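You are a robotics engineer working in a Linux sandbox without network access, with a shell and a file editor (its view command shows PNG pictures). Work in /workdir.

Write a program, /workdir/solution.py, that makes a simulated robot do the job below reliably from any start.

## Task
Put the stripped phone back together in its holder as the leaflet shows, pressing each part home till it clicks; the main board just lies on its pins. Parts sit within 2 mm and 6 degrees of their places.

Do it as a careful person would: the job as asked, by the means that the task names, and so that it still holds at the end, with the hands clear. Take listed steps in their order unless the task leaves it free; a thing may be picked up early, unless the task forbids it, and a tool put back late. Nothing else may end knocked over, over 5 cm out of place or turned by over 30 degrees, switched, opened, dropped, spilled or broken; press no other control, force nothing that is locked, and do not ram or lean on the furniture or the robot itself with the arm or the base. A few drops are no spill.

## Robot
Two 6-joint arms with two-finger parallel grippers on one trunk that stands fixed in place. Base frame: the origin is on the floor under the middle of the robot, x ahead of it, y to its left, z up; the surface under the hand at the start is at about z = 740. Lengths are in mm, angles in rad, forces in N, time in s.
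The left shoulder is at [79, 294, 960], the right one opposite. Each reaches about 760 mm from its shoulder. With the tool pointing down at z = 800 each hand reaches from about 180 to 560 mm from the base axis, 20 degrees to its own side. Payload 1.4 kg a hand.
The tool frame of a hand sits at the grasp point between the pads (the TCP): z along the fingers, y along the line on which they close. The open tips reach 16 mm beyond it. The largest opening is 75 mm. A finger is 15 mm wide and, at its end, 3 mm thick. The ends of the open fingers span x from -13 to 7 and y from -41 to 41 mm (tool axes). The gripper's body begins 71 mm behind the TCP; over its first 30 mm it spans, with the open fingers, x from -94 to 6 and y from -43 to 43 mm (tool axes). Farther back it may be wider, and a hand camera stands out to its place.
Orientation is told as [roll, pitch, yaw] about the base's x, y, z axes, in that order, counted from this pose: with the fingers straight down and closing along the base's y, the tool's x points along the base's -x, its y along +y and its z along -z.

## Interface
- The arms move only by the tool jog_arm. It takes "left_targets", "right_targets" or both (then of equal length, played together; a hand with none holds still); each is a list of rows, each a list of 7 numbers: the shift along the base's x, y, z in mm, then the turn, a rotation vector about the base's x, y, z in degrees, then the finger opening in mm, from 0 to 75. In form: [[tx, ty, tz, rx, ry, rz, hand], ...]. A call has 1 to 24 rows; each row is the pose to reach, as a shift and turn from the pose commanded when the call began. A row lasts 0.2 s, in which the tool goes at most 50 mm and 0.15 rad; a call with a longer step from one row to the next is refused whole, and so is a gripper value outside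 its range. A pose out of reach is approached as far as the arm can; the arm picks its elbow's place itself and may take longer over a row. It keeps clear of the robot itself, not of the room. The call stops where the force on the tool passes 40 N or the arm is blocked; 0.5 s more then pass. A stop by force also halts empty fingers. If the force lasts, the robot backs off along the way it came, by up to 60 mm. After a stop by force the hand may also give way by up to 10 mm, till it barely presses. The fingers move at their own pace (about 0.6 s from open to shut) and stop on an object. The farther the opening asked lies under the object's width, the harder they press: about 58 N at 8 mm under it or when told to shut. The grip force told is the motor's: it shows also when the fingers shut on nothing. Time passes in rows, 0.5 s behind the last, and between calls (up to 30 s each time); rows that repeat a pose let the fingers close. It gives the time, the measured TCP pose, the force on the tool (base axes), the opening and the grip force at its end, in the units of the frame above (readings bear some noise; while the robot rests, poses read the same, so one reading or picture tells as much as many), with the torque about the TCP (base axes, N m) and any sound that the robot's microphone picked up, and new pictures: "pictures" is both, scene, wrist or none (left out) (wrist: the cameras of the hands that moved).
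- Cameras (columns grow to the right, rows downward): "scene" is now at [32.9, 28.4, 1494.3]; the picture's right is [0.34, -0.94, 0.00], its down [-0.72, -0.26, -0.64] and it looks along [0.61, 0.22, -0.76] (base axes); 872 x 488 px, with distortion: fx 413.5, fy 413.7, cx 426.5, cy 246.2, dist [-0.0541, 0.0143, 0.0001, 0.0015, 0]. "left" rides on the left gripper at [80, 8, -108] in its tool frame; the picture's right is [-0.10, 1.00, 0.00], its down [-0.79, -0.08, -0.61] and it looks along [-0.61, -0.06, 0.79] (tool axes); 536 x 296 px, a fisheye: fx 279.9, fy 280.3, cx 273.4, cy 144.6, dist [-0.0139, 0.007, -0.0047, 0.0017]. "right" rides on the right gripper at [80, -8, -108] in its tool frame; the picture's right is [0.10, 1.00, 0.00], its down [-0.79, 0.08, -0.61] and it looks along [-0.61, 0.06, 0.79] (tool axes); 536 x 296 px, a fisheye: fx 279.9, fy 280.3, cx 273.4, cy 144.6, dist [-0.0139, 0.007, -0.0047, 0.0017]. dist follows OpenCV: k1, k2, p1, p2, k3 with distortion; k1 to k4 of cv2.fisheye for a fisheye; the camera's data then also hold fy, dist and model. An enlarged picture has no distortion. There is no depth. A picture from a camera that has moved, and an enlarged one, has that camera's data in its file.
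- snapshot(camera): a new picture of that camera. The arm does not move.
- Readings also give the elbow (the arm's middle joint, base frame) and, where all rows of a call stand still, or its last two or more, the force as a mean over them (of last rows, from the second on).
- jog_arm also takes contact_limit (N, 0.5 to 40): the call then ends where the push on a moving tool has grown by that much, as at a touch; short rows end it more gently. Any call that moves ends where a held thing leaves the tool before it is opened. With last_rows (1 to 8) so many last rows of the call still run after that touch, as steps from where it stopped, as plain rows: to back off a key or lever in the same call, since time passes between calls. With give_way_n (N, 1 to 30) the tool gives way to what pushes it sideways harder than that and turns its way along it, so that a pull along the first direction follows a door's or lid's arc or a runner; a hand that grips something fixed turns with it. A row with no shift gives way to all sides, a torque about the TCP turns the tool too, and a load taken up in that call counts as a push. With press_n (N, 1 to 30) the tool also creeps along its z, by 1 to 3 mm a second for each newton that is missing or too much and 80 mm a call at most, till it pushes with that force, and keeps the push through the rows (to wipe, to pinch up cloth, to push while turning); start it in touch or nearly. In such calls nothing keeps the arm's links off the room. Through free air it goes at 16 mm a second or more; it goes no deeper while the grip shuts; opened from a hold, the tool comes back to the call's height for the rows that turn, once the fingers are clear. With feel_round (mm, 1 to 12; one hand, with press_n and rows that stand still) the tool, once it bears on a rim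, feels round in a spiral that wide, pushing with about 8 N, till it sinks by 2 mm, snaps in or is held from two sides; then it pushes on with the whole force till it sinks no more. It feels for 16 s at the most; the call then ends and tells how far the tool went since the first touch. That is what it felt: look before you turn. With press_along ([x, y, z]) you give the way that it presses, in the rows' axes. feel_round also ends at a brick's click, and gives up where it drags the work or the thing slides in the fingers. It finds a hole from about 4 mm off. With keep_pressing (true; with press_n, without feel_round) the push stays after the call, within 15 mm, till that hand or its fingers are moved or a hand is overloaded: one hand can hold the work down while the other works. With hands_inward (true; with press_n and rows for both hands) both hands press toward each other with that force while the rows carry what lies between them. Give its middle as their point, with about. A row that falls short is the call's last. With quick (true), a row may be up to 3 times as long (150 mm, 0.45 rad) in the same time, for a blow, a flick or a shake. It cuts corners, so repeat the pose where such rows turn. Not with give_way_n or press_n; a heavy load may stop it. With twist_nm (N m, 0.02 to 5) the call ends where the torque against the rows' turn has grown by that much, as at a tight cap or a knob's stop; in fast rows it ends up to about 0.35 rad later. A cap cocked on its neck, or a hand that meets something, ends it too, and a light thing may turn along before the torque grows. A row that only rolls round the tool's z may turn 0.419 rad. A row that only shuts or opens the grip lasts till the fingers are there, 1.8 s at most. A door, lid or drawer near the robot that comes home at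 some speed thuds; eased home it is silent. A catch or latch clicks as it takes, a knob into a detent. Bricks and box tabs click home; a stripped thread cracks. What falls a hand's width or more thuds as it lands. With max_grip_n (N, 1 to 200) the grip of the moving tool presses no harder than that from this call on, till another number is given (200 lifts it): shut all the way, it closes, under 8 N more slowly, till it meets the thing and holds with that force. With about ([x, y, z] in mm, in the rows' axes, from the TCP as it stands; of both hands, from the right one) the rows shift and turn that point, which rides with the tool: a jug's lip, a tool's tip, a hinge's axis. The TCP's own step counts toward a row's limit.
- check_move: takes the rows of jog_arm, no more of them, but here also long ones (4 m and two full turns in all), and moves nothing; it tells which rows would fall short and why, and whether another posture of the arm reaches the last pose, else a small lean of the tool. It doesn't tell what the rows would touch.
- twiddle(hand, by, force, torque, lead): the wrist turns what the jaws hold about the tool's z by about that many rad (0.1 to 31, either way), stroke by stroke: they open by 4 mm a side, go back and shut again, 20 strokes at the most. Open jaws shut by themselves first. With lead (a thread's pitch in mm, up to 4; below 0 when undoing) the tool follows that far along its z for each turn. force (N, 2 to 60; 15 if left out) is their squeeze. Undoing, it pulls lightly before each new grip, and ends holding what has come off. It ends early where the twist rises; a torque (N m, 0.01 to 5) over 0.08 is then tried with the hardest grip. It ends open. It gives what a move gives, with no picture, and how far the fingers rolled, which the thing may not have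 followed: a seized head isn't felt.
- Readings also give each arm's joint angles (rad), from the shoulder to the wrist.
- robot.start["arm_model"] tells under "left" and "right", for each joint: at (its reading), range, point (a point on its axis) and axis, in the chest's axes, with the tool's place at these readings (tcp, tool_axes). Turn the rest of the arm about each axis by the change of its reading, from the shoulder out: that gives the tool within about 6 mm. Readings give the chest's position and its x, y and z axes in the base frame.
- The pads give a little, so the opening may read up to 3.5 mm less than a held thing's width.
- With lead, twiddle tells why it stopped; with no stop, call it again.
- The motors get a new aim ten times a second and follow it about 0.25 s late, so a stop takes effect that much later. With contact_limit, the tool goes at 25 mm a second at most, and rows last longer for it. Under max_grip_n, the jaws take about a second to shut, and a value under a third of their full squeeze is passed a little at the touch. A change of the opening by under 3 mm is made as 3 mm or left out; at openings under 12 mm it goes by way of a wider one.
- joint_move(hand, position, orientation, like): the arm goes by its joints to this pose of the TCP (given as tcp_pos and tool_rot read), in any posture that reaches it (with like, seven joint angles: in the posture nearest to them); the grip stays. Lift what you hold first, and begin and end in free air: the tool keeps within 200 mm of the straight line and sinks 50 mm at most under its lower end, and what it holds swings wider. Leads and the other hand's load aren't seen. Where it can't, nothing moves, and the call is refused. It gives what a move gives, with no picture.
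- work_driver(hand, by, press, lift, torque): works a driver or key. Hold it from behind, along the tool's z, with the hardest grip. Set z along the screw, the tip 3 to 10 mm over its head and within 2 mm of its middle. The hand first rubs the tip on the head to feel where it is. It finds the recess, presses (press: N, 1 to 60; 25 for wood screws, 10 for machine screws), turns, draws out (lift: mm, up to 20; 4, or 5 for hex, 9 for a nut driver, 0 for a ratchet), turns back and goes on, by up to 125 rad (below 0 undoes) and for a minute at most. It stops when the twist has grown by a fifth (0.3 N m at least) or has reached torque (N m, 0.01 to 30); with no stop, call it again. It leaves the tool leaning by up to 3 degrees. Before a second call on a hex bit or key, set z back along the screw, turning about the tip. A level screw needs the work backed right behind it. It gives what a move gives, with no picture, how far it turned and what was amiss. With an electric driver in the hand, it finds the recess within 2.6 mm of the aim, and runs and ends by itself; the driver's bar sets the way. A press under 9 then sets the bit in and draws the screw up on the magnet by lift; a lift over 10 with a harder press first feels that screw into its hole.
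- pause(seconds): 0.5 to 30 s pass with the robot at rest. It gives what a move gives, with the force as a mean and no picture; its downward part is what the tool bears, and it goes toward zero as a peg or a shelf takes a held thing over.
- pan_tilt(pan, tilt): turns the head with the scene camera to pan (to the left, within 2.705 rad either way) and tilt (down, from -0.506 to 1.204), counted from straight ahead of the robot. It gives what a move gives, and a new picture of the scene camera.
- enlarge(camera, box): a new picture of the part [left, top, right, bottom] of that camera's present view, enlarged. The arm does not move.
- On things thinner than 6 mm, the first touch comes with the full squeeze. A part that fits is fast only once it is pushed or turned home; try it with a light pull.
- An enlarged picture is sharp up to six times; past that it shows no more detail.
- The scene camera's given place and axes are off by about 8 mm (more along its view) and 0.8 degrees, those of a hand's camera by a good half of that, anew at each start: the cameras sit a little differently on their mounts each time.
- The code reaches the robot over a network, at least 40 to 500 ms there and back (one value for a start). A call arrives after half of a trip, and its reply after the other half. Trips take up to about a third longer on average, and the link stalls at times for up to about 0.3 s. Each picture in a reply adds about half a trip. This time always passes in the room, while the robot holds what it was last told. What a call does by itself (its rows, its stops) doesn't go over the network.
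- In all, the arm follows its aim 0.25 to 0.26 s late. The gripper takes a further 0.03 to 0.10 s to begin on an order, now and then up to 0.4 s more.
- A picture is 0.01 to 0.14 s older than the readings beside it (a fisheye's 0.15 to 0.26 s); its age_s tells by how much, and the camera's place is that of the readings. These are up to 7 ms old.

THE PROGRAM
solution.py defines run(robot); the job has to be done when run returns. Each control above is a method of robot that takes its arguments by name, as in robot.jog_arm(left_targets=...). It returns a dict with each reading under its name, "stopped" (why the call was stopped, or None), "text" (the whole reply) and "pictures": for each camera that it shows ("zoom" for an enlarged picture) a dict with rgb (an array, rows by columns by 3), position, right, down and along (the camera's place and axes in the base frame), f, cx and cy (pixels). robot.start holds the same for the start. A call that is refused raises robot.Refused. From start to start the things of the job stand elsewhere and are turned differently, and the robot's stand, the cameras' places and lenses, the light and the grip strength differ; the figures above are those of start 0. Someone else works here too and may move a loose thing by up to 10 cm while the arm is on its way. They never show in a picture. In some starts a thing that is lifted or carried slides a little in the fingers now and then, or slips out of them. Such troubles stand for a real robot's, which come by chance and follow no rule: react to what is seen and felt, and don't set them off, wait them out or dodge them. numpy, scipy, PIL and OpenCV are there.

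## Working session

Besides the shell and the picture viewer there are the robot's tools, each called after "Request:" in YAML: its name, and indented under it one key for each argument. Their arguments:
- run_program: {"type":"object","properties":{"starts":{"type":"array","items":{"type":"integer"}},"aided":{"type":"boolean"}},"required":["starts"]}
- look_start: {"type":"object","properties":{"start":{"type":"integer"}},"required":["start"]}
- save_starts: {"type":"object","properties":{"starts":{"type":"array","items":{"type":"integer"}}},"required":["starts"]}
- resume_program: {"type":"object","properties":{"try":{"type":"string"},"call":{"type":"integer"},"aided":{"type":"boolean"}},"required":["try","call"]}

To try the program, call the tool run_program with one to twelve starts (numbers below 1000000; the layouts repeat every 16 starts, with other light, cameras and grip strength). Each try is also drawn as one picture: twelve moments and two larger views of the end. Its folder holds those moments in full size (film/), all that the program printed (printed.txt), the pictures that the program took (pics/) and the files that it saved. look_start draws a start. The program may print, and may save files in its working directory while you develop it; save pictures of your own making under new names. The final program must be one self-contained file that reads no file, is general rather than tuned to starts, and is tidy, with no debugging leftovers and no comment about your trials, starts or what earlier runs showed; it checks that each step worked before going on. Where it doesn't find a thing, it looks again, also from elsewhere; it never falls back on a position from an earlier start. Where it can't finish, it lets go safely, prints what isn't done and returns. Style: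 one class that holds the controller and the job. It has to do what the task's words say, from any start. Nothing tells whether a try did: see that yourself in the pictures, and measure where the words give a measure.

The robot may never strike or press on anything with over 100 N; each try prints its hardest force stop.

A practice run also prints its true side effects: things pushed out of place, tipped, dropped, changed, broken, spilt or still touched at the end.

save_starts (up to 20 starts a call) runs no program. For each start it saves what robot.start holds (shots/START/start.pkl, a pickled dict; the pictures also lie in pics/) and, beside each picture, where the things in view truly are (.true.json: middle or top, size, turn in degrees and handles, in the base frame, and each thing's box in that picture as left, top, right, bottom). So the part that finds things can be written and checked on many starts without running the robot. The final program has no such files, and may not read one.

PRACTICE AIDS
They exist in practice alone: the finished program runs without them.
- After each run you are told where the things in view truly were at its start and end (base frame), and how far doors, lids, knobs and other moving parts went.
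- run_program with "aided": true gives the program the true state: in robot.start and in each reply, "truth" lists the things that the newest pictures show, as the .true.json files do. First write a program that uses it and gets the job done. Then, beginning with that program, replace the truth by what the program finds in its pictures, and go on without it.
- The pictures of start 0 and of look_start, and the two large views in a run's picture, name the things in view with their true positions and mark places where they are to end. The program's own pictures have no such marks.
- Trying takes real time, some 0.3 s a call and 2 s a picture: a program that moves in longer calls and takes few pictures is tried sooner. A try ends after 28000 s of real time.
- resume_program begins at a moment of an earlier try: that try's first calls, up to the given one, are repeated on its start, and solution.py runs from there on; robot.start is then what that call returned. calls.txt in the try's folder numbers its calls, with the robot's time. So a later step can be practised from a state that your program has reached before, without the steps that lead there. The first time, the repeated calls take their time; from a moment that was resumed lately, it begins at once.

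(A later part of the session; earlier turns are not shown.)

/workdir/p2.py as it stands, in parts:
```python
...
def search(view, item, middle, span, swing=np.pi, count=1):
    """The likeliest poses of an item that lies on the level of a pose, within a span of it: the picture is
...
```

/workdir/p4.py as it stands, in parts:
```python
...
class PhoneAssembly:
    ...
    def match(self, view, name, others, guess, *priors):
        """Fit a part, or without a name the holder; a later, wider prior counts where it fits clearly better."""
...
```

Request:
run_program:
  starts: [0,2,3,4,8,13,14,15]
  aided: true

```text
start 0: the program ran to its end; ended at 645 s after 389 calls; force stops 0; side effects: none; picture: runs/022_start0/film.png
truly, at the start (base frame, mm): main board middle [464.0, 155.0, 756.0], turned -80.0 degrees; processor shield middle [535.0, 80.0, 756.0], turned -58.0 degrees; camera unit middle [595.0, 80.0, 758.0], turned -108.0 degrees; earpiece unit middle [600.0, -130.0, 757.0], turned -78.0 degrees; charging port unit middle [540.0, -133.0, 757.0], turned -160.0 degrees; loudspeaker unit middle [480.0, -130.0, 757.0], turned -65.0 degrees; vibration motor middle [475.0, 80.0, 757.0], turned -90.0 degrees; slim battery middle [560.0, -210.0, 757.0], turned -106.0 degrees; back cover middle [578.0, 165.0, 751.0], turned -90.0 degrees; clamped phone frame middle [530.0, -25.0, 765.0], turned -90.0 degrees; beige job board middle [530.0, -25.0, 748.0], turned -90.0 degrees
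truly, at the end (base frame, mm): main board middle [465.0, 155.0, 756.0], turned -80.0 degrees; processor shield middle [536.0, 80.0, 756.0], turned -58.0 degrees; camera unit middle [582.0, -10.0, 781.0], turned -90.0 degrees; earpiece unit middle [584.0, -38.0, 780.0], turned -90.0 degrees; charging port unit middle [479.0, -25.0, 780.0], turned -90.0 degrees; loudspeaker unit middle [481.0, -130.0, 757.0], turned -65.0 degrees; vibration motor middle [479.0, -7.0, 780.0], turned 73.0 degrees; slim battery middle [561.0, -210.0, 757.0], turned -106.0 degrees; back cover middle [579.0, 165.0, 751.0], turned -90.0 degrees
s] -- step motor
[361 580s]     fit#86 H 0.81 378 [-0.2 -16.7 20.8 0.9 0.5 -1.7] sd [0.05 0.65 0.93]
[361 580s] FOUND motor [-158.5 182.2 -36.0 0.0 0.0 0.0] (true [479.0, -7.0, 780.0] 73.00 180 [777.0, 783.0])
[361 580s] -- step motor
With the motor: it is out of reach.
[361 580s] -- step motor
[363 592s]     fit#87 H 0.81 378 [-0.2 -16.7 20.8 0.9 0.5 -1.7] sd [0.05 0.65 0.93]
[363 592s] FOUND motor [-163.3 -17.3 -20.0 0.0 0.0 0.0] (true [479.0, -7.0, 780.0] 73.00 180 [777.0, 783.0])
[363 592s] -- step motor
[363 592s] PLAN motor left 270 18 0.47 from [-163.3 -17.3 -20.0 0.0 0.0 0.0] to [-17.5 -52.0 0.0 0.0 0.0 0.0] cpu 0.96
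[366 602s]     fit#88 motor 0.15 55 [0.8 -0.6 -2.0 -8.0 -2.1 0.1] sd [1.14 0.55 2.29]
[366 602s]     fit#89 motor 0.10 60 [-2.1 -4.0 0.9 9.5 -7.5 0.3] sd [2.22 1.26 4.16]
[366 602s]     fit#90 motor 0.21 66 [-4.1 -1.0 5.5 3.2 6.2 -0.1] sd [0.95 0.1  1.51]
With the motor: it is not where it was.
[366 602s] -- step motor
[369 608s]     fit#91 H 0.81 378 [-0.2 -16.7 20.8 0.9 0.5 -1.7] sd [0.05 0.64 0.93]
[369 608s] FOUND motor [-20.0 -51.6 2.8 0.0 0.0 -7.2] (true [479.0, -7.0, 780.0] 73.00 180 [777.0, 783.0])
[369 608s] -- step motor
[369 608s] PLAN motor right 90 10 0.26 from [-20.0 -51.6 2.8 0.0 0.0 -7.2] to [-17.5 -52.0 0.0 0.0 0.0 0.0] cpu 0.73
[372 617s]     fit#92 motor 0.65 60 [0.9 -0.1 2.1 -2.5 5.4 0.1] sd [0.67 0.11 0.93]
[373 619s]   lined 1 [4.5 7.4 21.9 -1.6 -2.7 -1.0]
[377 624s]   lined 4 [0.1 -0.1 -0.1 -1.0 -1.2 0.5]
[382 632s]   gripped [(18.1, 0.1), (18.1, 0.0)] [2.0 4.0 21.7 0.3 -2.7 0.6]
With the motor: the fingers did not take it squarely.
[382 632s] -- step motor
[382 632s] PLAN motor right 90 10 0.26 from [-14.1 -51.6 4.7 -2.2 5.6 -7.2] to [-17.5 -52.0 0.0 0.0 0.0 0.0] cpu 0.79
[385 635s]     fit#93 motor 0.51 94 [2.2 0.2 0.9 -3.5 5.9 0.1] sd [0.49 0.08 0.75]
[386 635s]     fit#94 motor 0.32 63 [6.9 1.6 8.1 7.3 -18.2 -0.0] sd [0.85 0.17 0.53]
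[386 635s]     fit#95 motor 0.11 65 [1.0 -0.8 0.6 -19.3 3.9 0.3] sd [2.82 0.57 4.37]
[386 635s]     fit#96 motor 0.00 0 [0.0 -0.0 0.0 -0.0 -0.0 -0.0] sd [4.56 2.01 4.64]
With the motor: it is not where it was.
[386 635s] -- step motor
[389 642s]     fit#97 H 0.81 378 [-0.2 -16.7 20.8 0.9 0.5 -1.7] sd [0.05 0.65 0.94]
[389 642s] FOUND motor [-209.3 -17.3 -20.0 0.0 0.0 0.0] (true [479.0, -7.0, 780.0] 73.00 180 [777.0, 783.0])
Given up: the motor does not go home. Not fitted: motor, loudspeaker, main board, shield, battery, back cover.
calls 389 zooms 63 sim 641.9 real 1160 cpu 102

start 2: the program ran to its end; ended at 1017 s after 539 calls; force stops 0; side effects: none; picture: runs/022_start2/film.png
truly, at the start (base frame, mm): main board middle [464.0, 155.0, 756.0], turned -80.0 degrees; processor shield middle [535.0, 80.0, 756.0], turned -58.0 degrees; camera unit middle [595.0, 80.0, 758.0], turned -108.0 degrees; earpiece unit middle [600.0, -130.0, 757.0], turned -78.0 degrees; charging port unit middle [540.0, -133.0, 757.0], turned -160.0 degrees; loudspeaker unit middle [480.0, -130.0, 757.0], turned -65.0 degrees; vibration motor middle [475.0, 80.0, 757.0], turned -90.0 degrees; slim battery middle [560.0, -210.0, 757.0], turned -106.0 degrees; back cover middle [578.0, 165.0, 751.0], turned -90.0 degrees; clamped phone frame middle [530.0, -25.0, 765.0], turned -90.0 degrees; beige job board middle [530.0, -25.0, 748.0], turned -90.0 degrees
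truly, at the end (base frame, mm): main board middle [560.0, -24.0, 781.0], turned -90.0 degrees; processor shield middle [560.0, -24.0, 783.0], turned -91.0 degrees; camera unit middle [582.0, -10.0, 781.0], turned -90.0 degrees; charging port unit middle [479.0, -25.0, 780.0], turned -89.0 degrees; loudspeaker unit middle [480.0, -42.0, 780.0], turned -90.0 degrees; slim battery middle [518.0, -25.0, 781.0], turned -89.0 degrees; back cover middle [531.0, -25.0, 782.0], turned -90.0 degrees
    fit#106 battery 0.69 232 [-0.0 -0.2 0.2 -0.0 -0.1 -0.1] sd [0.03 0.16 0.13]
[469 892s]   seen [0.2 0.3 4.4 0.6 0.4 0.3] (true [519.0, -25.0, 784.0] -90.00 1 [780.0, 788.0])
[492 926s]   lined 23 [-0.4 1.1 5.6 1.8 1.2 0.3]
[493 929s]   down [0.1 -0.5 0.1 1.0 0.9 0.4] [-7.2, -4.0, 5.4]
[495 930s]     fit#107 H 0.88 441 [-0.8 -0.4 -0.2 -0.0 0.1 0.2] sd [0.02 0.05 0.05]
[495 930s]     fit#108 battery 0.81 227 [-0.0 0.3 -0.3 -0.8 -0.2 -0.2] sd [0.04 0.16 0.12]
[495 930s]   seen [-0.2 0.4 1.4 0.4 0.8 0.1] (true [518.0, -25.0, 782.0] -90.00 1 [778.0, 786.0])
[496 935s]   down [0.7 0.1 -0.1 0.3 0.6 0.3] [-1.6, -1.3, 6.8]
[497 937s] HEARD snap
[497 937s]   force [0.29, 0.91, 17.96] [-5, 125, 35, 32, -21, 1]
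[500 942s] -- step battery
[500 942s] -- step back cover
[500 942s] PLAN back cover left 0 26 0.68 from [-190.0 47.5 -30.5 -0.0 -0.0 -0.0] to [0.0 0.0 0.0 0.0 0.0 0.0] cpu 0.48
[504 953s]     fit#109 back cover 0.86 282 [-2.2 -1.3 -0.5 -0.1 0.0 0.0] sd [0.03 0.07 0.06]
[505 956s]   lined 1 [2.1 6.2 16.0 1.7 -0.7 -0.2]
[510 963s]   lined 5 [-0.1 0.7 -0.5 0.8 2.6 0.2]
[513 969s]   gripped [(57.8, 7.0), (57.3, 18.6)] [-0.1 0.9 -0.4 0.8 2.6 0.3]
[513 969s] -- step back cover
[516 974s]     fit#110 H 0.90 233 [-1.1 0.6 0.5 0.1 0.2 0.1] sd [0.06 0.09 0.14]
[516 974s]     fit#111 back cover 0.97 230 [0.3 -0.5 -1.2 -1.9 -1.6 -0.5] sd [0.03 0.07 0.05]
[516 974s]   seen [6.8 -0.0 13.5 -1.0 -2.7 -1.3] (true [531.0, -32.0, 795.0] -91.00 3 [788.0, 803.0])
[520 981s]   lined 4 [1.4 0.9 6.5 0.2 -0.3 -0.0]
[522 982s]     fit#112 H 0.88 251 [0.8 -1.0 -0.0 0.1 -0.0 -0.1] sd [0.06 0.09 0.09]
[522 982s]     fit#113 back cover 0.99 229 [0.0 0.0 -0.0 -0.0 -0.0 0.0] sd [0.03 0.07 0.05]
[522 982s]   seen [0.4 2.0 8.9 0.1 -0.3 0.1] (true [533.0, -25.0, 791.0] -90.00 0 [785.0, 796.0])
[528 991s]   lined 6 [1.1 1.4 6.5 0.4 -0.0 0.1]
[529 995s]   down [-0.4 0.2 0.2 -0.2 0.5 0.0] [-7.5, 6.8, 6.3]
[531 996s]     fit#114 H 0.95 190 [-0.4 0.5 -0.2 -0.0 0.0 -0.0] sd [0.07 0.08 0.08]
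[531 996s]     fit#115 back cover 0.97 229 [-0.0 0.0 0.0 0.1 -0.0 0.0] sd [0.03 0.07 0.05]
[531 996s]   seen [0.2 0.1 1.6 -0.1 0.5 0.0] (true [532.0, -25.0, 783.0] -90.00 1 [778.0, 789.0])
[532 1001s]   down [-0.4 0.4 0.7 -0.2 0.6 0.2] [-10.7, 8.2, 5.7]
[533 1003s]   force [-3.69, 2.63, 17.61] [-1, 130, 41, 38, -60, 4]
[534 1005s] HEARD snap
[534 1005s]   force [-4.22, 3.44, 20.64] [-2, 148, 46, 53, -75, 6]
[537 1010s] -- step back cover
The phone is back together.
calls 539 zooms 73 sim 1016.8 real 1792 cpu 66

start 3: the program ran to its end; ended at 777 s after 540 calls; force stops 0; side effects: none; picture: runs/022_start3/film.png
truly, at the start (base frame, mm): main board middle [464.0, 155.0, 756.0], turned -80.0 degrees; processor shield middle [535.0, 80.0, 756.0], turned -58.0 degrees; camera unit middle [595.0, 80.0, 758.0], turned -108.0 degrees; earpiece unit middle [600.0, -130.0, 757.0], turned -78.0 degrees; charging port unit middle [540.0, -133.0, 757.0], turned -160.0 degrees; loudspeaker unit middle [480.0, -130.0, 757.0], turned -65.0 degrees; vibration motor middle [475.0, 80.0, 757.0], turned -90.0 degrees; slim battery middle [560.0, -210.0, 757.0], turned -106.0 degrees; back cover middle [578.0, 165.0, 751.0], turned -90.0 degrees; clamped phone frame middle [530.0, -25.0, 765.0], turned -90.0 degrees; beige job board middle [530.0, -25.0, 748.0], turned -90.0 degrees
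truly, at the end (base frame, mm): main board middle [559.0, -25.0, 781.0], turned -90.0 degrees; processor shield middle [559.0, -25.0, 783.0], turned -90.0 degrees; camera unit middle [582.0, -10.0, 781.0], turned -90.0 degrees; charging port unit middle [479.0, -25.0, 780.0], turned -90.0 degrees; loudspeaker unit middle [480.0, -42.0, 780.0], turned -90.0 degrees; vibration motor middle [479.0, -7.0, 780.0], turned -90.0 degrees; slim battery middle [518.0, -25.0, 781.0], turned -90.0 degrees; back cover middle [531.0, -25.0, 782.0], turned -90.0 degrees
[517.0, -25.0, 782.0] -90.00 2 [778.0, 787.0])
[480 681s]   down [-0.3 -0.9 0.3 -2.2 1.4 0.2] [-8.2, -3.7, 6.2]
[481 683s]   force [-6.1, -3.92, 17.86] [4, 116, 50, 35, 166, 7]
[482 684s]   force [-5.45, -3.31, 20.67] [3, 135, 58, 45, 205, 6]
[487 690s]     fit#91 H 0.96 443 [0.6 0.4 0.1 0.1 -0.0 0.0] sd [0.03 0.03 0.11]
[487 690s]     fit#92 battery 0.66 226 [-0.1 -0.1 0.3 0.4 -0.2 -0.5] sd [0.08 0.08 0.23]
[487 690s]   INSPECTED [-0.2 -0.0 1.3 0.4 -0.2 0.1] (0.28 1.55) (true [518.0, -25.0, 782.0] -90.00 0 [778.0, 785.0])
[487 690s] -- step battery
[489 696s]   lined 1 [-1.5 4.7 14.4 -0.6 3.3 -1.7]
[490 699s]   down [-0.6 -0.5 -0.0 -2.4 3.7 -1.7] [-8.8, -4.0, 5.6]
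[491 700s]   force [-3.04, -1.91, 16.76] [3, 119, 39, 45, 171, 3]
[492 702s] HEARD snap
[492 702s]   force [-4.01, -2.34, 21.24] [3, 138, 57, 53, 223, 4]
[494 705s] -- step back cover
[494 705s] PLAN back cover left 0 22 0.58 from [-190.0 47.5 -30.5 0.0 0.0 0.0] to [0.0 0.0 0.0 0.0 0.0 0.0] cpu 0.50
[498 716s]     fit#93 back cover 1.00 289 [-0.5 -1.0 -1.4 -0.2 0.3 -0.0] sd [0.02 0.07 0.06]
[498 716s]   lined 0 [0.3 5.5 18.7 1.5 -0.6 -0.2]
[501 720s]   lined 3 [-0.6 -1.0 0.4 -0.7 -1.7 0.1]
[504 725s]   gripped [(57.7, 9.3), (57.4, 17.2)] [-1.1 -0.9 0.3 -0.7 -1.8 0.1]
[504 725s] -- step back cover
[507 729s]     fit#94 H 0.88 221 [-0.3 1.3 0.6 0.3 0.0 0.0] sd [0.05 0.08 0.11]
[507 729s]     fit#95 back cover 0.98 242 [-0.2 -0.1 -0.3 -0.1 1.3 0.0] sd [0.03 0.06 0.05]
[507 729s]   seen [7.0 1.1 19.3 1.0 0.2 -0.8] (true [532.0, -32.0, 801.0] -91.00 1 [795.0, 808.0])
[511 735s]   lined 4 [1.0 1.5 6.2 0.4 1.4 0.1]
[512 735s]     fit#96 H 0.90 250 [1.9 -0.9 -0.1 -0.0 0.0 -0.1] sd [0.05 0.07 0.09]
[512 735s]     fit#97 back cover 0.98 232 [0.0 -0.0 0.0 0.0 0.0 -0.0] sd [0.03 0.07 0.05]
[512 735s]   seen [-0.9 2.4 8.8 0.5 1.4 0.2] (true [533.0, -24.0, 790.0] -90.00 1 [784.0, 797.0])
[530 758s]   lined 18 [0.8 1.9 6.5 0.2 0.8 0.2]
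[531 761s]   down [-0.8 -0.1 0.1 -0.6 1.4 0.2] [-6.9, 4.9, 4.8]
[533 761s]     fit#98 H 0.93 212 [-1.0 0.5 0.3 0.1 0.0 0.0] sd [0.07 0.06 0.08]
[533 761s]     fit#99 back cover 0.94 216 [0.0 0.1 0.2 0.5 -0.1 -0.1] sd [0.03 0.08 0.06]
[533 761s]   seen [0.2 0.3 1.8 0.1 1.2 0.1] (true [531.0, -25.0, 784.0] -90.00 1 [778.0, 789.0])
[534 765s]   down [0.3 -0.2 -0.1 -0.2 1.3 0.0] [-5.9, 5.2, 5.2]
[535 766s] HEARD snap
[535 766s]   force [0.66, -0.02, 17.2] [0, 111, 68, 27, -27, 1]
[538 771s] -- step back cover
The phone is back together.
calls 540 zooms 63 sim 777.2 real 1445 cpu 61

start 4: the program ran to its end; ended at 890 s after 555 calls; force stops 0; side effects: none; picture: runs/022_start4/film.png
truly, at the start (base frame, mm): main board middle [464.0, 155.0, 756.0], turned -80.0 degrees; processor shield middle [535.0, 80.0, 756.0], turned -58.0 degrees; camera unit middle [595.0, 80.0, 758.0], turned -108.0 degrees; earpiece unit middle [600.0, -130.0, 757.0], turned -78.0 degrees; charging port unit middle [540.0, -133.0, 757.0], turned -160.0 degrees; loudspeaker unit middle [480.0, -130.0, 757.0], turned -65.0 degrees; vibration motor middle [475.0, 80.0, 757.0], turned -90.0 degrees; slim battery middle [560.0, -210.0, 757.0], turned -106.0 degrees; back cover middle [578.0, 165.0, 751.0], turned -90.0 degrees; clamped phone frame middle [530.0, -25.0, 765.0], turned -90.0 degrees; beige job board middle [530.0, -25.0, 748.0], turned -90.0 degrees
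truly, at the end (base frame, mm): main board middle [559.0, -25.0, 781.0], turned -91.0 degrees; processor shield middle [536.0, 80.0, 756.0], turned -58.0 degrees; camera unit middle [582.0, -10.0, 782.0], turned -90.0 degrees; earpiece unit middle [584.0, -38.0, 780.0], turned -90.0 degrees; charging port unit middle [479.0, -24.0, 780.0], turned -89.0 degrees; loudspeaker unit middle [479.0, -42.0, 780.0], turned -90.0 degrees; vibration motor middle [479.0, -7.0, 780.0], turned -92.0 degrees; slim battery middle [561.0, -210.0, 757.0], turned -106.0 degrees; back cover middle [579.0, 165.0, 751.0], turned -90.0 degrees
 0.1 -0.1 0.0] sd [0.03 0.04 0.2 ]
[482 779s]     fit#95 H 0.58 303 [0.3 0.1 0.3 0.1 -0.1 0.0] sd [0.03 0.04 0.2 ]
With the main board: the holder is not where it was.
[482 779s] -- step main board
[485 786s]     fit#96 H 0.78 377 [-0.2 -8.7 8.5 -0.0 -0.3 0.3] sd [0.05 0.62 0.9 ]
[485 786s] -- step main board
[488 796s]   lined 2 [2.0 3.0 5.9 1.1 -0.2 0.7]
[489 799s]   down [0.9 -0.5 -1.0 0.2 -0.1 0.7] [-1.9, 0.6, 5.3]
[491 802s] -- step main board
[491 802s] PLAN main board left 90 -30 0.13 from [-179.7 -69.4 -22.6 0.0 0.0 13.5] to [0.0 28.0 2.4 0.0 0.0 0.0] cpu 0.61
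[494 805s]     fit#97 main board 0.98 256 [0.2 1.5 -0.0 -0.1 0.1 2.4] sd [0.03 0.03 0.22]
[494 805s]   lined 0 [6.1 -2.7 16.3 -0.8 -2.3 -2.1]
[498 811s]   lined 4 [-0.1 0.1 -0.1 2.6 0.0 -0.3]
[501 816s]   gripped [(21.6, 7.1), (21.1, 20.9)] [-0.1 0.2 -0.1 2.6 0.0 -0.3]
[501 816s] -- step main board
[504 821s]     fit#98 H 0.60 254 [-0.8 -0.1 -0.1 -0.0 0.0 -0.0] sd [0.03 0.03 0.17]
[504 821s]     fit#99 main board WIDE 0.99 182 [-1.5 -0.1 0.9 -7.8 0.0 -0.1] sd [0.04 0.04 0.21]
[508 826s]     fit#100 main board WIDE 0.92 177 [-1.5 -0.2 0.9 -8.0 0.5 -0.1] sd [0.04 0.05 0.24]
[508 826s]   seen [1.9 6.4 34.8 -5.8 -1.0 -0.2] (true [564.0, -28.0, 816.0] -90.00 5 [813.0, 819.0])
[515 834s]   lined 7 [0.7 2.0 6.4 -5.6 -0.3 -0.6]
[517 836s]     fit#101 H 0.60 276 [0.5 -0.6 0.1 -0.1 -0.0 0.0] sd [0.03 0.03 0.15]
[517 836s]     fit#102 H 0.61 279 [0.5 -0.6 0.1 -0.1 -0.0 0.0] sd [0.03 0.03 0.15]
[517 836s]     fit#103 main board 0.91 164 [0.0 -0.0 0.0 -0.5 0.5 0.1] sd [0.05 0.05 0.25]
[517 836s]   seen [0.3 2.5 10.7 -6.0 0.2 -0.5] (true [561.0, -25.0, 792.0] -90.00 5 [789.0, 795.0])
[545 868s]   lined 28 [0.3 1.2 4.1 -5.6 0.9 -0.6]
[546 871s]   down [1.4 -1.4 0.3 -6.9 0.0 -0.7] [2.1, 0.3, 5.3]
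[548 872s]     fit#104 H 0.65 344 [0.8 -0.7 -0.4 0.0 0.0 -0.1] sd [0.03 0.03 0.15]
[548 872s]     fit#105 main board 0.90 156 [0.0 -0.0 0.0 -0.1 0.2 0.0] sd [0.04 0.05 0.24]
[548 872s]   seen [0.2 0.1 1.7 -7.0 0.2 -0.5] (true [559.0, -25.0, 783.0] -90.00 6 [780.0, 786.0])
[549 878s] HEARD pop
[554 884s]     fit#106 H 0.60 354 [-1.1 1.0 0.5 -0.0 0.2 0.0] sd [0.03 0.03 0.14]
[554 884s]     fit#107 main board 0.83 183 [-0.0 0.2 0.6 -9.2 0.8 0.5] sd [0.06 0.08 0.28]
[554 884s]   INSPECTED [0.2 0.3 1.6 -9.2 0.9 -0.1] (0.46 3.68) (true [559.0, -25.0, 783.0] -90.00 9 [779.0, 787.0])
Given up: the main board does not go home. Not fitted: main board, shield, battery, back cover.
calls 555 zooms 69 sim 889.8 real 1651 cpu 64

start 8: the program ran to its end; ended at 843 s after 497 calls; force stops 0; side effects: none; picture: runs/022_start8/film.png
truly, at the start (base frame, mm): main board middle [464.0, 155.0, 756.0], turned -80.0 degrees; processor shield middle [535.0, 80.0, 756.0], turned -58.0 degrees; camera unit middle [595.0, 80.0, 758.0], turned -108.0 degrees; earpiece unit middle [600.0, -130.0, 757.0], turned -78.0 degrees; charging port unit middle [540.0, -133.0, 757.0], turned -160.0 degrees; loudspeaker unit middle [480.0, -130.0, 757.0], turned -65.0 degrees; vibration motor middle [475.0, 80.0, 757.0], turned -90.0 degrees; slim battery middle [560.0, -210.0, 757.0], turned -106.0 degrees; back cover middle [566.0, 185.0, 751.0], turned 12.0 degrees; clamped phone frame middle [530.0, -25.0, 765.0], turned -90.0 degrees; beige job board middle [530.0, -25.0, 748.0], turned -90.0 degrees
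truly, at the end (base frame, mm): main board middle [465.0, 155.0, 756.0], turned -80.0 degrees; processor shield middle [536.0, 80.0, 756.0], turned -58.0 degrees; camera unit middle [582.0, -10.0, 781.0], turned -90.0 degrees; earpiece unit middle [585.0, -38.0, 780.0], turned -90.0 degrees; charging port unit middle [479.0, -25.0, 780.0], turned -90.0 degrees; loudspeaker unit middle [481.0, -130.0, 757.0], turned -65.0 degrees; vibration motor middle [479.0, -7.0, 780.0], turned -125.0 degrees; slim battery middle [561.0, -210.0, 757.0], turned -106.0 degrees; back cover middle [567.0, 185.0, 751.0], turned 12.0 degrees
9 -0.3 -7.4 1.9] to [-17.5 -52.0 0.0 0.0 0.0 0.0] cpu 0.78
[478 789s]     fit#112 motor 0.60 45 [-0.4 0.4 0.2 -1.9 -4.1 0.0] sd [0.93 0.08 0.98]
[478 789s]     fit#113 motor 0.13 52 [0.2 -1.1 -0.1 -16.4 -10.5 -1.7] sd [1.77 0.87 2.95]
[478 789s]     fit#114 motor 0.40 30 [-0.4 -0.3 -0.6 5.6 20.0 0.1] sd [2.66 0.17 0.87]
With the motor: it is not where it was.
[478 789s] -- step motor
[481 796s]     fit#115 H 0.85 317 [0.8 9.3 -14.8 -0.6 0.8 -0.8] sd [0.06 0.69 0.98]
[481 796s] FOUND motor [-255.4 -5.3 -20.0 0.0 0.0 0.0] (true [479.0, -7.0, 780.0] -125.00 180 [777.0, 783.0])
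[481 796s] -- step motor
[481 796s] PLAN motor left 270 14 0.37 from [-255.4 -5.3 -20.0 0.0 0.0 0.0] to [-17.5 -52.0 0.0 0.0 0.0 0.0] cpu 1.07
[484 805s]     fit#116 motor 0.09 58 [0.3 0.0 0.2 0.9 1.0 0.0] sd [3.89 0.78 4.43]
[484 805s]     fit#117 motor 0.00 41 [-0.0 0.0 -0.0 -0.0 -0.0 -0.0] sd [4.66 2.51 4.5 ]
[484 805s]     fit#118 motor 0.18 76 [-3.7 -0.3 4.9 -0.6 -2.1 -0.0] sd [0.85 0.13 0.99]
With the motor: it is not where it was.
[484 805s] -- step motor
[487 811s]     fit#119 H 0.85 316 [0.8 9.3 -14.8 -0.6 0.8 -0.8] sd [0.05 0.69 0.98]
[487 811s] FOUND motor [-242.8 -2.3 -20.0 0.0 0.0 0.0] (true [479.0, -7.0, 780.0] -125.00 180 [777.0, 783.0])
[487 811s] -- step motor
[487 811s] PLAN motor left 270 14 0.37 from [-242.8 -2.3 -20.0 0.0 0.0 0.0] to [-17.5 -52.0 0.0 0.0 0.0 0.0] cpu 1.08
[490 820s]     fit#120 motor 0.06 64 [-0.7 -0.3 0.5 -2.4 0.8 0.1] sd [2.52 0.54 2.83]
[490 820s]     fit#121 motor 0.16 37 [-3.9 -2.3 5.9 -4.3 -2.4 0.0] sd [3.86 0.85 2.83]
[490 820s]     fit#122 motor 0.22 78 [-0.9 -0.6 0.9 -4.0 -4.4 0.0] sd [0.6  0.1  0.93]
With the motor: it is not where it was.
[490 820s] -- step motor
[493 826s]     fit#123 H 0.85 316 [0.8 9.3 -14.9 -0.6 0.8 -0.8] sd [0.05 0.69 0.98]
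[493 826s] FOUND motor [-15.8 -52.0 0.0 0.0 0.0 1.9] (true [479.0, -7.0, 780.0] -125.00 180 [777.0, 783.0])
[493 826s] -- step motor
[493 826s] PLAN motor left 270 14 0.92 from [-15.8 -52.0 0.0 0.0 0.0 1.9] to [-17.5 -52.0 0.0 0.0 0.0 0.0] cpu 1.73
[496 837s]     fit#124 motor 0.63 62 [-0.2 0.4 0.8 -0.1 -7.4 -0.0] sd [0.66 0.09 0.91]
[496 837s]     fit#125 motor 0.16 43 [1.1 -1.9 -0.1 -23.6 -11.0 0.1] sd [2.38 1.3  3.46]
[496 837s]     fit#126 motor 0.00 0 [0.0 -0.0 0.0 0.0 0.0 -0.0] sd [4.61 1.85 4.58]
With the motor: it is not where it was.
Given up: the motor does not go home. Not fitted: motor, loudspeaker, main board, shield, battery, back cover.
calls 497 zooms 76 sim 843.0 real 1540 cpu 85

start 13: the program ran to its end; ended at 1526 s after 1045 calls; force stops 2, the hardest at 40 N; side effects: none; picture: runs/022_start13/film.png
truly, at the start (base frame, mm): main board middle [464.0, 155.0, 756.0], turned -80.0 degrees; processor shield middle [535.0, 80.0, 756.0], turned -58.0 degrees; camera unit middle [595.0, 80.0, 758.0], turned -108.0 degrees; earpiece unit middle [600.0, -130.0, 757.0], turned -78.0 degrees; charging port unit middle [540.0, -133.0, 757.0], turned -160.0 degrees; loudspeaker unit middle [480.0, -130.0, 757.0], turned -65.0 degrees; vibration motor middle [475.0, 80.0, 757.0], turned -90.0 degrees; slim battery middle [560.0, -210.0, 757.0], turned -106.0 degrees; back cover middle [572.0, 181.0, 751.0], turned 83.0 degrees; clamped phone frame middle [530.0, -25.0, 765.0], turned -90.0 degrees; beige job board middle [530.0, -25.0, 748.0], turned -90.0 degrees
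truly, at the end (base frame, mm): main board middle [559.0, -25.0, 781.0], turned -90.0 degrees; camera unit middle [582.0, -10.0, 781.0], turned -90.0 degrees; earpiece unit middle [584.0, -38.0, 780.0], turned -90.0 degrees; charging port unit middle [479.0, -25.0, 780.0], turned -90.0 degrees; loudspeaker unit middle [480.0, -42.0, 780.0], turned -90.0 degrees; slim battery middle [518.0, -25.0, 781.0], turned -90.0 degrees; back cover middle [531.0, -25.0, 782.0], turned -90.0 degrees
.7 2.8 8.5 2.9 0.7 -10.8]
[996 1436s]   down [1.6 -0.9 -1.8 1.9 -0.2 -10.5] [-1.2, -0.8, 5.9]
[997 1437s] HEARD snap
[997 1437s]   force [1.45, 0.87, 17.54] [-1, 125, 45, 19, 7, -2]
[999 1440s] -- step back cover
[999 1440s] PLAN back cover left 180 10 0.47 from [-205.0 42.5 -30.5 -0.0 0.0 172.5] to [-220.0 40.0 -30.5 0.0 0.0 60.0] cpu 7.24
[1003 1458s]     fit#136 back cover 0.92 279 [4.2 3.6 -2.0 0.4 -0.3 0.1] sd [0.03 0.06 0.09]
[1004 1459s]   lined 1 [1.4 5.0 13.3 1.2 -0.4 -0.0]
[1008 1463s]   lined 4 [-0.4 0.4 -0.0 0.7 -0.1 0.0]
[1011 1468s]   gripped [(57.6, 9.1), (57.4, 20.9)] [-0.5 0.4 0.0 0.7 -0.2 -0.0]
[1011 1468s] -- step back cover
[1012 1473s]   lined 0 [5.0 1.4 13.8 0.7 -1.5 0.4]
[1013 1475s]   down [-1.9 -1.5 -3.1 0.1 0.4 0.4] [-4.0, 0.7, 7.0]
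[1015 1478s] -- step back cover
[1015 1478s] PLAN back cover left 0 22 0.59 from [-219.6 37.6 -30.5 0.0 0.0 60.4] to [0.0 0.0 0.0 0.0 0.0 0.0] cpu 0.47
[1019 1488s]     fit#137 back cover 0.97 275 [2.3 -2.5 -1.3 0.6 0.2 -0.5] sd [0.03 0.06 0.07]
[1020 1489s]   lined 1 [7.1 2.3 16.8 0.4 -2.8 -0.0]
[1023 1492s]   lined 3 [-1.3 0.2 -0.0 3.7 -1.1 -0.4]
[1026 1497s]   gripped [(57.7, 7.7), (57.4, 20.3)] [-1.2 0.9 -0.1 3.7 -1.2 -0.4]
[1026 1497s] -- step back cover
[1029 1501s]     fit#138 H 0.95 202 [-0.5 -0.4 0.8 0.1 0.0 -0.0] sd [0.07 0.08 0.09]
[1029 1501s]     fit#139 back cover 0.93 226 [-0.2 0.4 -0.3 0.1 1.3 0.1] sd [0.04 0.07 0.05]
[1029 1501s]   seen [-3.1 -1.7 6.6 0.2 1.4 0.8] (true [529.0, -21.0, 787.0] -89.00 2 [781.0, 793.0])
[1030 1503s]   lined 1 [0.6 1.2 4.3 0.6 0.6 0.1]
[1032 1504s]     fit#140 H 0.89 218 [-0.2 0.8 0.7 0.0 0.0 0.2] sd [0.06 0.09 0.1 ]
[1032 1504s]     fit#141 back cover 0.94 225 [0.0 0.1 -0.0 0.0 -0.0 0.0] sd [0.04 0.07 0.05]
[1032 1504s]   seen [0.2 -0.3 5.1 0.4 0.7 0.0] (true [531.0, -25.0, 787.0] -90.00 1 [781.0, 793.0])
[1035 1507s]   lined 3 [0.9 1.3 5.6 0.2 -0.4 0.0]
[1036 1510s]   down [-0.0 -0.2 -0.6 -0.3 -0.0 -0.1] [-6.3, 4.0, 7.2]
[1038 1511s]     fit#142 H 0.96 205 [0.7 -0.1 0.2 0.1 -0.0 -0.1] sd [0.07 0.08 0.09]
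[1038 1511s]     fit#143 back cover 0.95 191 [-0.0 0.1 0.1 0.3 0.1 -0.0] sd [0.04 0.08 0.05]
[1038 1511s]   seen [0.0 0.3 1.4 0.1 0.1 -0.0] (true [531.0, -25.0, 783.0] -90.00 0 [778.0, 788.0])
[1039 1514s]   down [-0.1 -0.1 -0.7 -0.1 0.1 -0.0] [-7.9, 6.2, 6.8]
[1040 1516s] HEARD snap
[1040 1516s]   force [-3.4, 2.32, 19.29] [0, 142, 46, 54, -31, 0]
[1043 1520s] -- step back cover
The phone is back together.
calls 1045 zooms 92 sim 1525.9 real 2517 cpu 96

start 14: the program ran to its end; ended at 1140 s after 589 calls; force stops 0; side effects: none; picture: runs/022_start14/film.png
truly, at the start (base frame, mm): main board middle [464.0, 105.0, 756.0], turned -80.0 degrees; processor shield middle [535.0, 30.0, 756.0], turned -58.0 degrees; camera unit middle [595.0, 30.0, 758.0], turned -108.0 degrees; earpiece unit middle [600.0, -180.0, 757.0], turned -78.0 degrees; charging port unit middle [540.0, -183.0, 757.0], turned -160.0 degrees; loudspeaker unit middle [480.0, -180.0, 757.0], turned -65.0 degrees; vibration motor middle [475.0, 30.0, 757.0], turned -90.0 degrees; slim battery middle [560.0, -260.0, 757.0], turned -106.0 degrees; back cover middle [547.0, 130.0, 751.0], turned -13.0 degrees; clamped phone frame middle [530.0, -75.0, 765.0], turned -90.0 degrees; beige job board middle [530.0, -75.0, 748.0], turned -90.0 degrees
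truly, at the end (base frame, mm): main board middle [559.0, -74.0, 781.0], turned -90.0 degrees; processor shield middle [558.0, -72.0, 785.0], turned -91.0 degrees; camera unit middle [582.0, -60.0, 781.0], turned -91.0 degrees; earpiece unit middle [584.0, -88.0, 780.0], turned -91.0 degrees; charging port unit middle [479.0, -75.0, 780.0], turned -90.0 degrees; loudspeaker unit middle [480.0, -92.0, 780.0], turned -90.0 degrees; vibration motor middle [479.0, -57.0, 780.0], turned -154.0 degrees; slim battery middle [569.0, -262.0, 757.0], turned -109.0 degrees; back cover middle [548.0, 130.0, 751.0], turned -13.0 degrees; clamped phone frame middle [531.0, -75.0, 765.0], turned -90.0 degrees; beige job board middle [531.0, -75.0, 748.0], turned -90.0 degrees
-15.0] to [0.0 28.0 4.0 0.0 0.0 0.0] cpu 0.73
[570 1080s]     fit#145 shield 0.55 107 [-3.5 4.1 7.9 -2.3 5.2 -3.9] sd [0.09 0.19 0.47]
[570 1080s]     fit#146 shield 0.37 112 [-4.1 5.2 3.9 -11.9 5.4 -1.7] sd [0.09 0.26 0.36]
[570 1080s]     fit#147 shield 0.35 43 [-1.8 -1.0 -0.5 -11.6 6.4 -8.3] sd [0.27 2.83 5.31]
With the shield: it is not where it was.
[570 1080s] -- step shield
[573 1088s]     fit#148 H 0.70 313 [1.3 -9.4 9.3 -0.2 0.3 -0.5] sd [0.12 0.69 1.05]
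[573 1088s] FOUND shield [-3.0 32.6 6.4 0.0 0.0 0.4] (true [558.0, -72.0, 785.0] -91.00 2 [782.0, 787.0])
[573 1088s] -- step shield
[573 1088s] PLAN shield right 270 -34 -0.30 from [-3.0 32.6 6.4 0.0 0.0 0.4] to [0.0 28.0 4.0 0.0 0.0 0.0] cpu 0.08
[576 1098s]     fit#149 shield 0.38 81 [2.7 -1.6 0.9 -10.6 -7.8 -2.5] sd [0.41 0.32 1.68]
[576 1098s]     fit#150 shield 0.48 95 [4.0 0.6 5.5 0.1 1.8 -0.9] sd [0.09 0.15 0.56]
[576 1098s]     fit#151 shield 0.27 74 [-1.5 -0.6 -9.0 -21.7 3.0 -4.3] sd [0.18 0.44 0.67]
With the shield: it is not where it was.
[576 1098s] -- step shield
[579 1106s]     fit#152 H 0.70 313 [1.3 -9.4 9.2 -0.2 0.3 -0.5] sd [0.12 0.69 1.05]
[579 1106s] FOUND shield [174.2 18.1 -16.0 0.0 0.0 -22.5] (true [558.0, -72.0, 785.0] -91.00 2 [782.0, 787.0])
[579 1106s] -- step shield
[579 1106s] PLAN shield right 270 -6 0.26 from [174.2 18.1 -16.0 0.0 0.0 157.5] to [0.0 28.0 4.0 0.0 0.0 0.0] cpu 0.89
[582 1116s]     fit#153 shield 0.63 81 [-5.6 1.8 0.8 19.4 4.6 4.3] sd [0.22 0.14 1.11]
[582 1116s]     fit#154 shield 0.33 85 [0.9 -0.2 -3.5 -17.3 -11.1 0.2] sd [0.14 0.16 0.61]
[582 1116s]     fit#155 shield 0.44 97 [3.2 -3.9 0.0 -1.7 3.1 3.4] sd [0.09 0.32 0.57]
With the shield: it is not where it was.
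[582 1116s] -- step shield
[585 1122s]     fit#156 H 0.69 313 [1.3 -9.4 9.2 -0.2 0.3 -0.5] sd [0.12 0.69 1.05]
[585 1122s] FOUND shield [193.2 38.3 -16.0 0.0 0.0 -22.5] (true [558.0, -72.0, 785.0] -91.00 2 [782.0, 787.0])
[585 1122s] -- step shield
[585 1122s] PLAN shield right 270 -10 0.22 from [193.2 38.3 -16.0 0.0 0.0 -22.5] to [0.0 28.0 4.0 0.0 0.0 0.0] cpu 0.89
[588 1134s]     fit#157 shield 0.00 0 [0.0 -0.0 0.0 -0.0 0.0 -0.0] sd [1.96 2.45 6.03]
[588 1134s]     fit#158 shield 0.55 77 [-1.5 0.9 -0.3 4.8 -7.7 2.7] sd [0.23 0.27 0.87]
[588 1134s]     fit#159 shield 0.52 89 [-2.8 -0.4 6.9 9.5 12.2 3.9] sd [0.36 0.07 0.57]
With the shield: it is not where it was.
Given up: the shield does not go home. Not fitted: shield, battery, back cover.
calls 589 zooms 93 sim 1140.2 real 1936 cpu 115

start 15: the program ran to its end; ended at 1504 s after 1050 calls; force stops 4, the hardest at 40 N; side effects: none; picture: runs/022_start15/film.png
truly, at the start (base frame, mm): main board middle [464.0, 155.0, 756.0], turned -80.0 degrees; processor shield middle [535.0, 80.0, 756.0], turned -58.0 degrees; camera unit middle [595.0, 80.0, 758.0], turned -108.0 degrees; earpiece unit middle [600.0, -130.0, 757.0], turned -78.0 degrees; charging port unit middle [540.0, -133.0, 757.0], turned -160.0 degrees; loudspeaker unit middle [480.0, -130.0, 757.0], turned -65.0 degrees; vibration motor middle [475.0, 80.0, 757.0], turned -90.0 degrees; slim battery middle [560.0, -210.0, 757.0], turned -106.0 degrees; back cover middle [560.0, 176.0, 751.0], turned -90.0 degrees; clamped phone frame middle [530.0, -25.0, 765.0], turned -90.0 degrees; beige job board middle [530.0, -25.0, 748.0], turned -90.0 degrees
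truly, at the end (base frame, mm): main board middle [470.0, 154.0, 756.0], turned -80.0 degrees; processor shield middle [561.0, 82.0, 748.0], turned -57.0 degrees; camera unit middle [586.0, -11.0, 781.0], turned -90.0 degrees; earpiece unit middle [588.0, -39.0, 780.0], turned -90.0 degrees; charging port unit middle [483.0, -26.0, 780.0], turned -90.0 degrees; loudspeaker unit middle [484.0, -131.0, 757.0], turned -65.0 degrees; vibration motor middle [505.0, 84.0, 749.0], turned -106.0 degrees; slim battery middle [563.0, -211.0, 757.0], turned -106.0 degrees; back cover middle [596.0, 190.0, 751.0], turned -91.0 degrees

[836 1219s] PLAN motor left 90 -34 5.16 from [-119.1 -21.1 -36.4 0.4 0.7 -0.0] to [-17.5 -52.0 0.0 0.0 0.0 0.0] cpu 5.64
[839 1229s]     fit#68 motor 0.96 50 [5.7 -1.0 1.7 0.0 -0.0 -0.0] sd [0.04 0.05 0.69]
[842 1232s]   lined 3 [5.1 -1.0 12.2 -1.1 -1.3 -0.8]
[872 1273s]   lined 30 [0.2 -1.7 4.2 4.2 0.3 -0.1]
With the motor: the hand does not line up.
[872 1273s] -- step motor
[872 1273s] PLAN motor left 270 10 5.13 from [-114.4 -21.8 -36.4 0.4 0.7 -0.0] to [-17.5 -52.0 0.0 0.0 0.0 0.0] cpu 5.60
[876 1287s]     fit#69 motor 0.97 109 [1.5 1.9 -0.8 -0.3 -0.2 -0.1] sd [0.36 0.02 0.41]
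[877 1289s]   lined 1 [-5.9 1.1 15.5 2.4 2.7 0.2]
[907 1320s]   lined 30 [-3.2 -2.4 3.7 -0.4 0.4 0.7]
With the motor: the hand does not line up.
[907 1320s] -- step motor
[907 1320s] PLAN motor left 270 14 5.19 from [-113.4 -20.2 -36.5 0.5 0.5 45.0] to [-17.5 -52.0 0.0 0.0 0.0 0.0] cpu 5.32
[910 1330s]     fit#70 motor 0.99 110 [2.2 3.8 0.2 -0.3 -0.1 0.0] sd [0.36 0.02 0.38]
[913 1333s]   lined 3 [-2.2 7.0 11.8 2.5 1.9 -0.0]
[943 1366s]   lined 30 [-1.8 4.9 11.2 1.3 1.8 0.5]
With the motor: the hand does not line up.
[943 1366s] -- step motor
[943 1366s] PLAN motor left 270 10 5.13 from [-114.4 -16.7 -36.4 0.8 -0.3 180.0] to [-17.5 -52.0 0.0 0.0 0.0 0.0] cpu 5.33
[947 1380s]     fit#71 motor 0.99 106 [5.8 1.7 0.5 -0.1 -0.1 -0.1] sd [0.35 0.03 0.39]
[948 1382s]   lined 1 [5.6 -3.0 16.9 0.2 -1.4 -0.0]
[978 1413s]   lined 30 [2.2 -1.1 2.7 0.9 1.2 -0.3]
With the motor: the hand does not line up.
[978 1413s] -- step motor
[978 1413s] PLAN motor left 270 10 5.11 from [-119.2 -18.1 -36.4 0.6 0.2 90.0] to [-17.5 -52.0 0.0 0.0 0.0 0.0] cpu 5.87
[981 1425s]     fit#72 motor 0.86 88 [4.1 -5.2 0.3 0.4 -0.2 0.0] sd [0.38 0.06 0.45]
[984 1428s]   lined 3 [2.2 5.7 10.4 2.2 -2.8 0.1]
[1014 1458s]   lined 30 [0.9 0.3 3.3 3.4 -1.5 0.2]
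With the motor: the hand does not line up.
[1014 1458s] -- step motor
[1014 1458s] PLAN motor left 270 10 5.20 from [-114.7 -14.7 -36.4 0.8 0.3 90.0] to [-17.5 -52.0 0.0 0.0 0.0 0.0] cpu 5.23
[1017 1466s]     fit#73 motor 0.21 97 [-3.6 -4.4 0.9 -0.1 -0.0 0.0] sd [0.44 0.07 0.53]
[1018 1466s]     fit#74 motor 0.96 72 [-0.1 0.0 0.4 0.3 -0.7 0.0] sd [0.6  0.08 0.79]
[1019 1468s]   lined 1 [1.0 4.6 10.2 0.5 0.0 -0.1]
[1049 1499s]   lined 30 [-2.2 0.8 3.0 1.5 -1.4 0.2]
With the motor: the hand does not line up.
Given up: the motor does not go home. Not fitted: motor, loudspeaker, main board, shield, battery, back cover.
calls 1050 zooms 57 sim 1504.1 real 2965 cpu 205
```

```bash
cd /workdir; cat > ev.sh <<'E'
#!/bin/sh
# ev.sh run from to : events between calls, without holder fits
awk -v a=$2 -v b=$3 '{ if (match($0,/^\[[0-9]+/)) n=substr($0,2,RLENGTH-1)+0; if (n>=a && n<=b) print }' runs/$1/printed.txt | grep -v -- "-- step" | sed 's/ sd \[.*//; s/cpu .*//; s/ [0-9]*s\] */] /'
E
chmod +x ev.sh; cat > st.py <<'E'
# per part: calls used, presses, troubles
import sys,re,glob
for r in sorted(glob.glob('runs/'+sys.argv[1]+'*')):
    L=open(r+'/printed.txt').read().splitlines(); out=[];cur=None;n=0
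    for l in L:
        m=re.match(r'\[(\d+) ',l); n=int(m[1]) if m else n
        m=re.search(r'-- step (.*)',l)
        if m and (not cur or cur['name']!=m[1]): cur=dict(name=m[1],a=n,ev=''); out.append(cur)
        if not cur: continue
        cur['b']=n
        for k,c in (('gripped','G'),('  down','d'),('INSPECTED','i'),('HEARD snap','!'),('HEARD pop','<pop>'),('HEARD thud','<thud>'),('STOPPED','S'),('WIDE','w'),('slipped','<slip>'),('line up','<line>'),('not where','<lost>'),('not clear','<unclear>'),('guides','<guides>'),('squarely','<square>'),('out of reach','<reach>'),('FOUND','F')):
            if k in l: cur['ev']+=c
    print(r[5:],L[-2][:30] if len(L)>1 else '', L[-1]); print('   ',' | '.join(f"{c['name'].split()[-1][:5]} {c['a']}+{c['b']-c['a']} {c['ev'][:70]}" for c in out))
E
python3 st.py 022
```

```text
022_start0 Given up: the motor does not g calls 389 zooms 63 sim 641.9 real 1160 cpu 102
    earpi 0+70 Gddid! | camer 72+63 GddddSid! | port 137+71 Gdwdi!d | motor 210+179 Gww<reach><reach>dG<square><lost>F<reach>FGddid<lost>di<lost>F<lost>F<
022_start13 The phone is back together. calls 1045 zooms 92 sim 1525.9 real 2517 cpu 96
    earpi 0+66 Gddid! | camer 68+42 Gddid! | port 113+571 G<reach><reach>d<line><line><line><line><line><lost>FG<lost>ww<line>dS | motor 686+100 GddidididiG<lost><reach>dd! | louds 788+52 Gww<lost>ddwid! | board 842+35 Gdi | shiel 877+70 Gdwddid! | batte 949+48 Gddid! | cover 999+44 GdGdd!
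022_start14 Given up: the shield does not  calls 589 zooms 93 sim 1140.2 real 1936 cpu 115
    earpi 0+73 Gddid! | camer 75+75 <reach>GdddidSd!S | port 150+61 GddSid! | motor 213+112 GddidididiGddid! | louds 327+38 Gddwid! | board 366+24 Gdi | shiel 390+198 Gdwwdww<unclear>ddwiG<square><lost>F<lost>F<lost>F<lost>F<lost>FG<squa
022_start15 Given up: the motor does not g calls 1050 zooms 57 sim 1504.1 real 2965 cpu 205
    earpi 0+64 Gddid! | camer 66+44 Gddid! | port 112+60 Gddid! | motor 175+874 Gd<line><line>d<line><lost>F<line><line><line>S<line><line><line>S<lin
022_start2 The phone is back together. calls 539 zooms 73 sim 1016.8 real 1792 cpu 66
    earpi 0+67 G<unclear>ddid! | camer 69+51 Gddid! | port 122+39 Gddid! | motor 163+166 GddidiG<square>G<lost>d<lost>dGddid! | louds 332+42 Gddwid! | board 376+28 Gdi | shiel 404+43 Gdwdid! | batte 449+51 Gdd! | cover 500+37 Gdd!
022_start3 The phone is back together. calls 540 zooms 63 sim 777.2 real 1445 cpu 61
    earpi 0+82 Gddid! | camer 84+44 Gdwdid! | port 131+37 Gddid! | motor 170+87 GddwiG<square>G<square>G<square>d! | louds 259+33 Gddid! | board 294+107 Gdddi | shiel 401+50 Gddid! | batte 453+39 Gddid! | cover 494+44 Gdd!
022_start4 Given up: the main board does  calls 555 zooms 69 sim 889.8 real 1651 cpu 64
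    earpi 0+74 Gddid! | camer 76+36 Gddid! | port 114+65 G<reach><reach>dGddid! | motor 181+64 Gww<unclear>wddididid! | louds 247+36 Gddid! | board 285+269 G<reach><reach>dG<reach><reach>dGd<lost><lost>dG<reach><reach>dG<reach
022_start8 Given up: the motor does not g calls 497 zooms 76 sim 843.0 real 1540 cpu 85
    earpi 0+73 Gddid! | camer 75+59 Gddddid! | port 136+40 Gddid! | motor 178+318 GdddwidwidwiGddiGddidwiGddwiG<square>di<lost>FG<square><lost>F<lost>Fd
```

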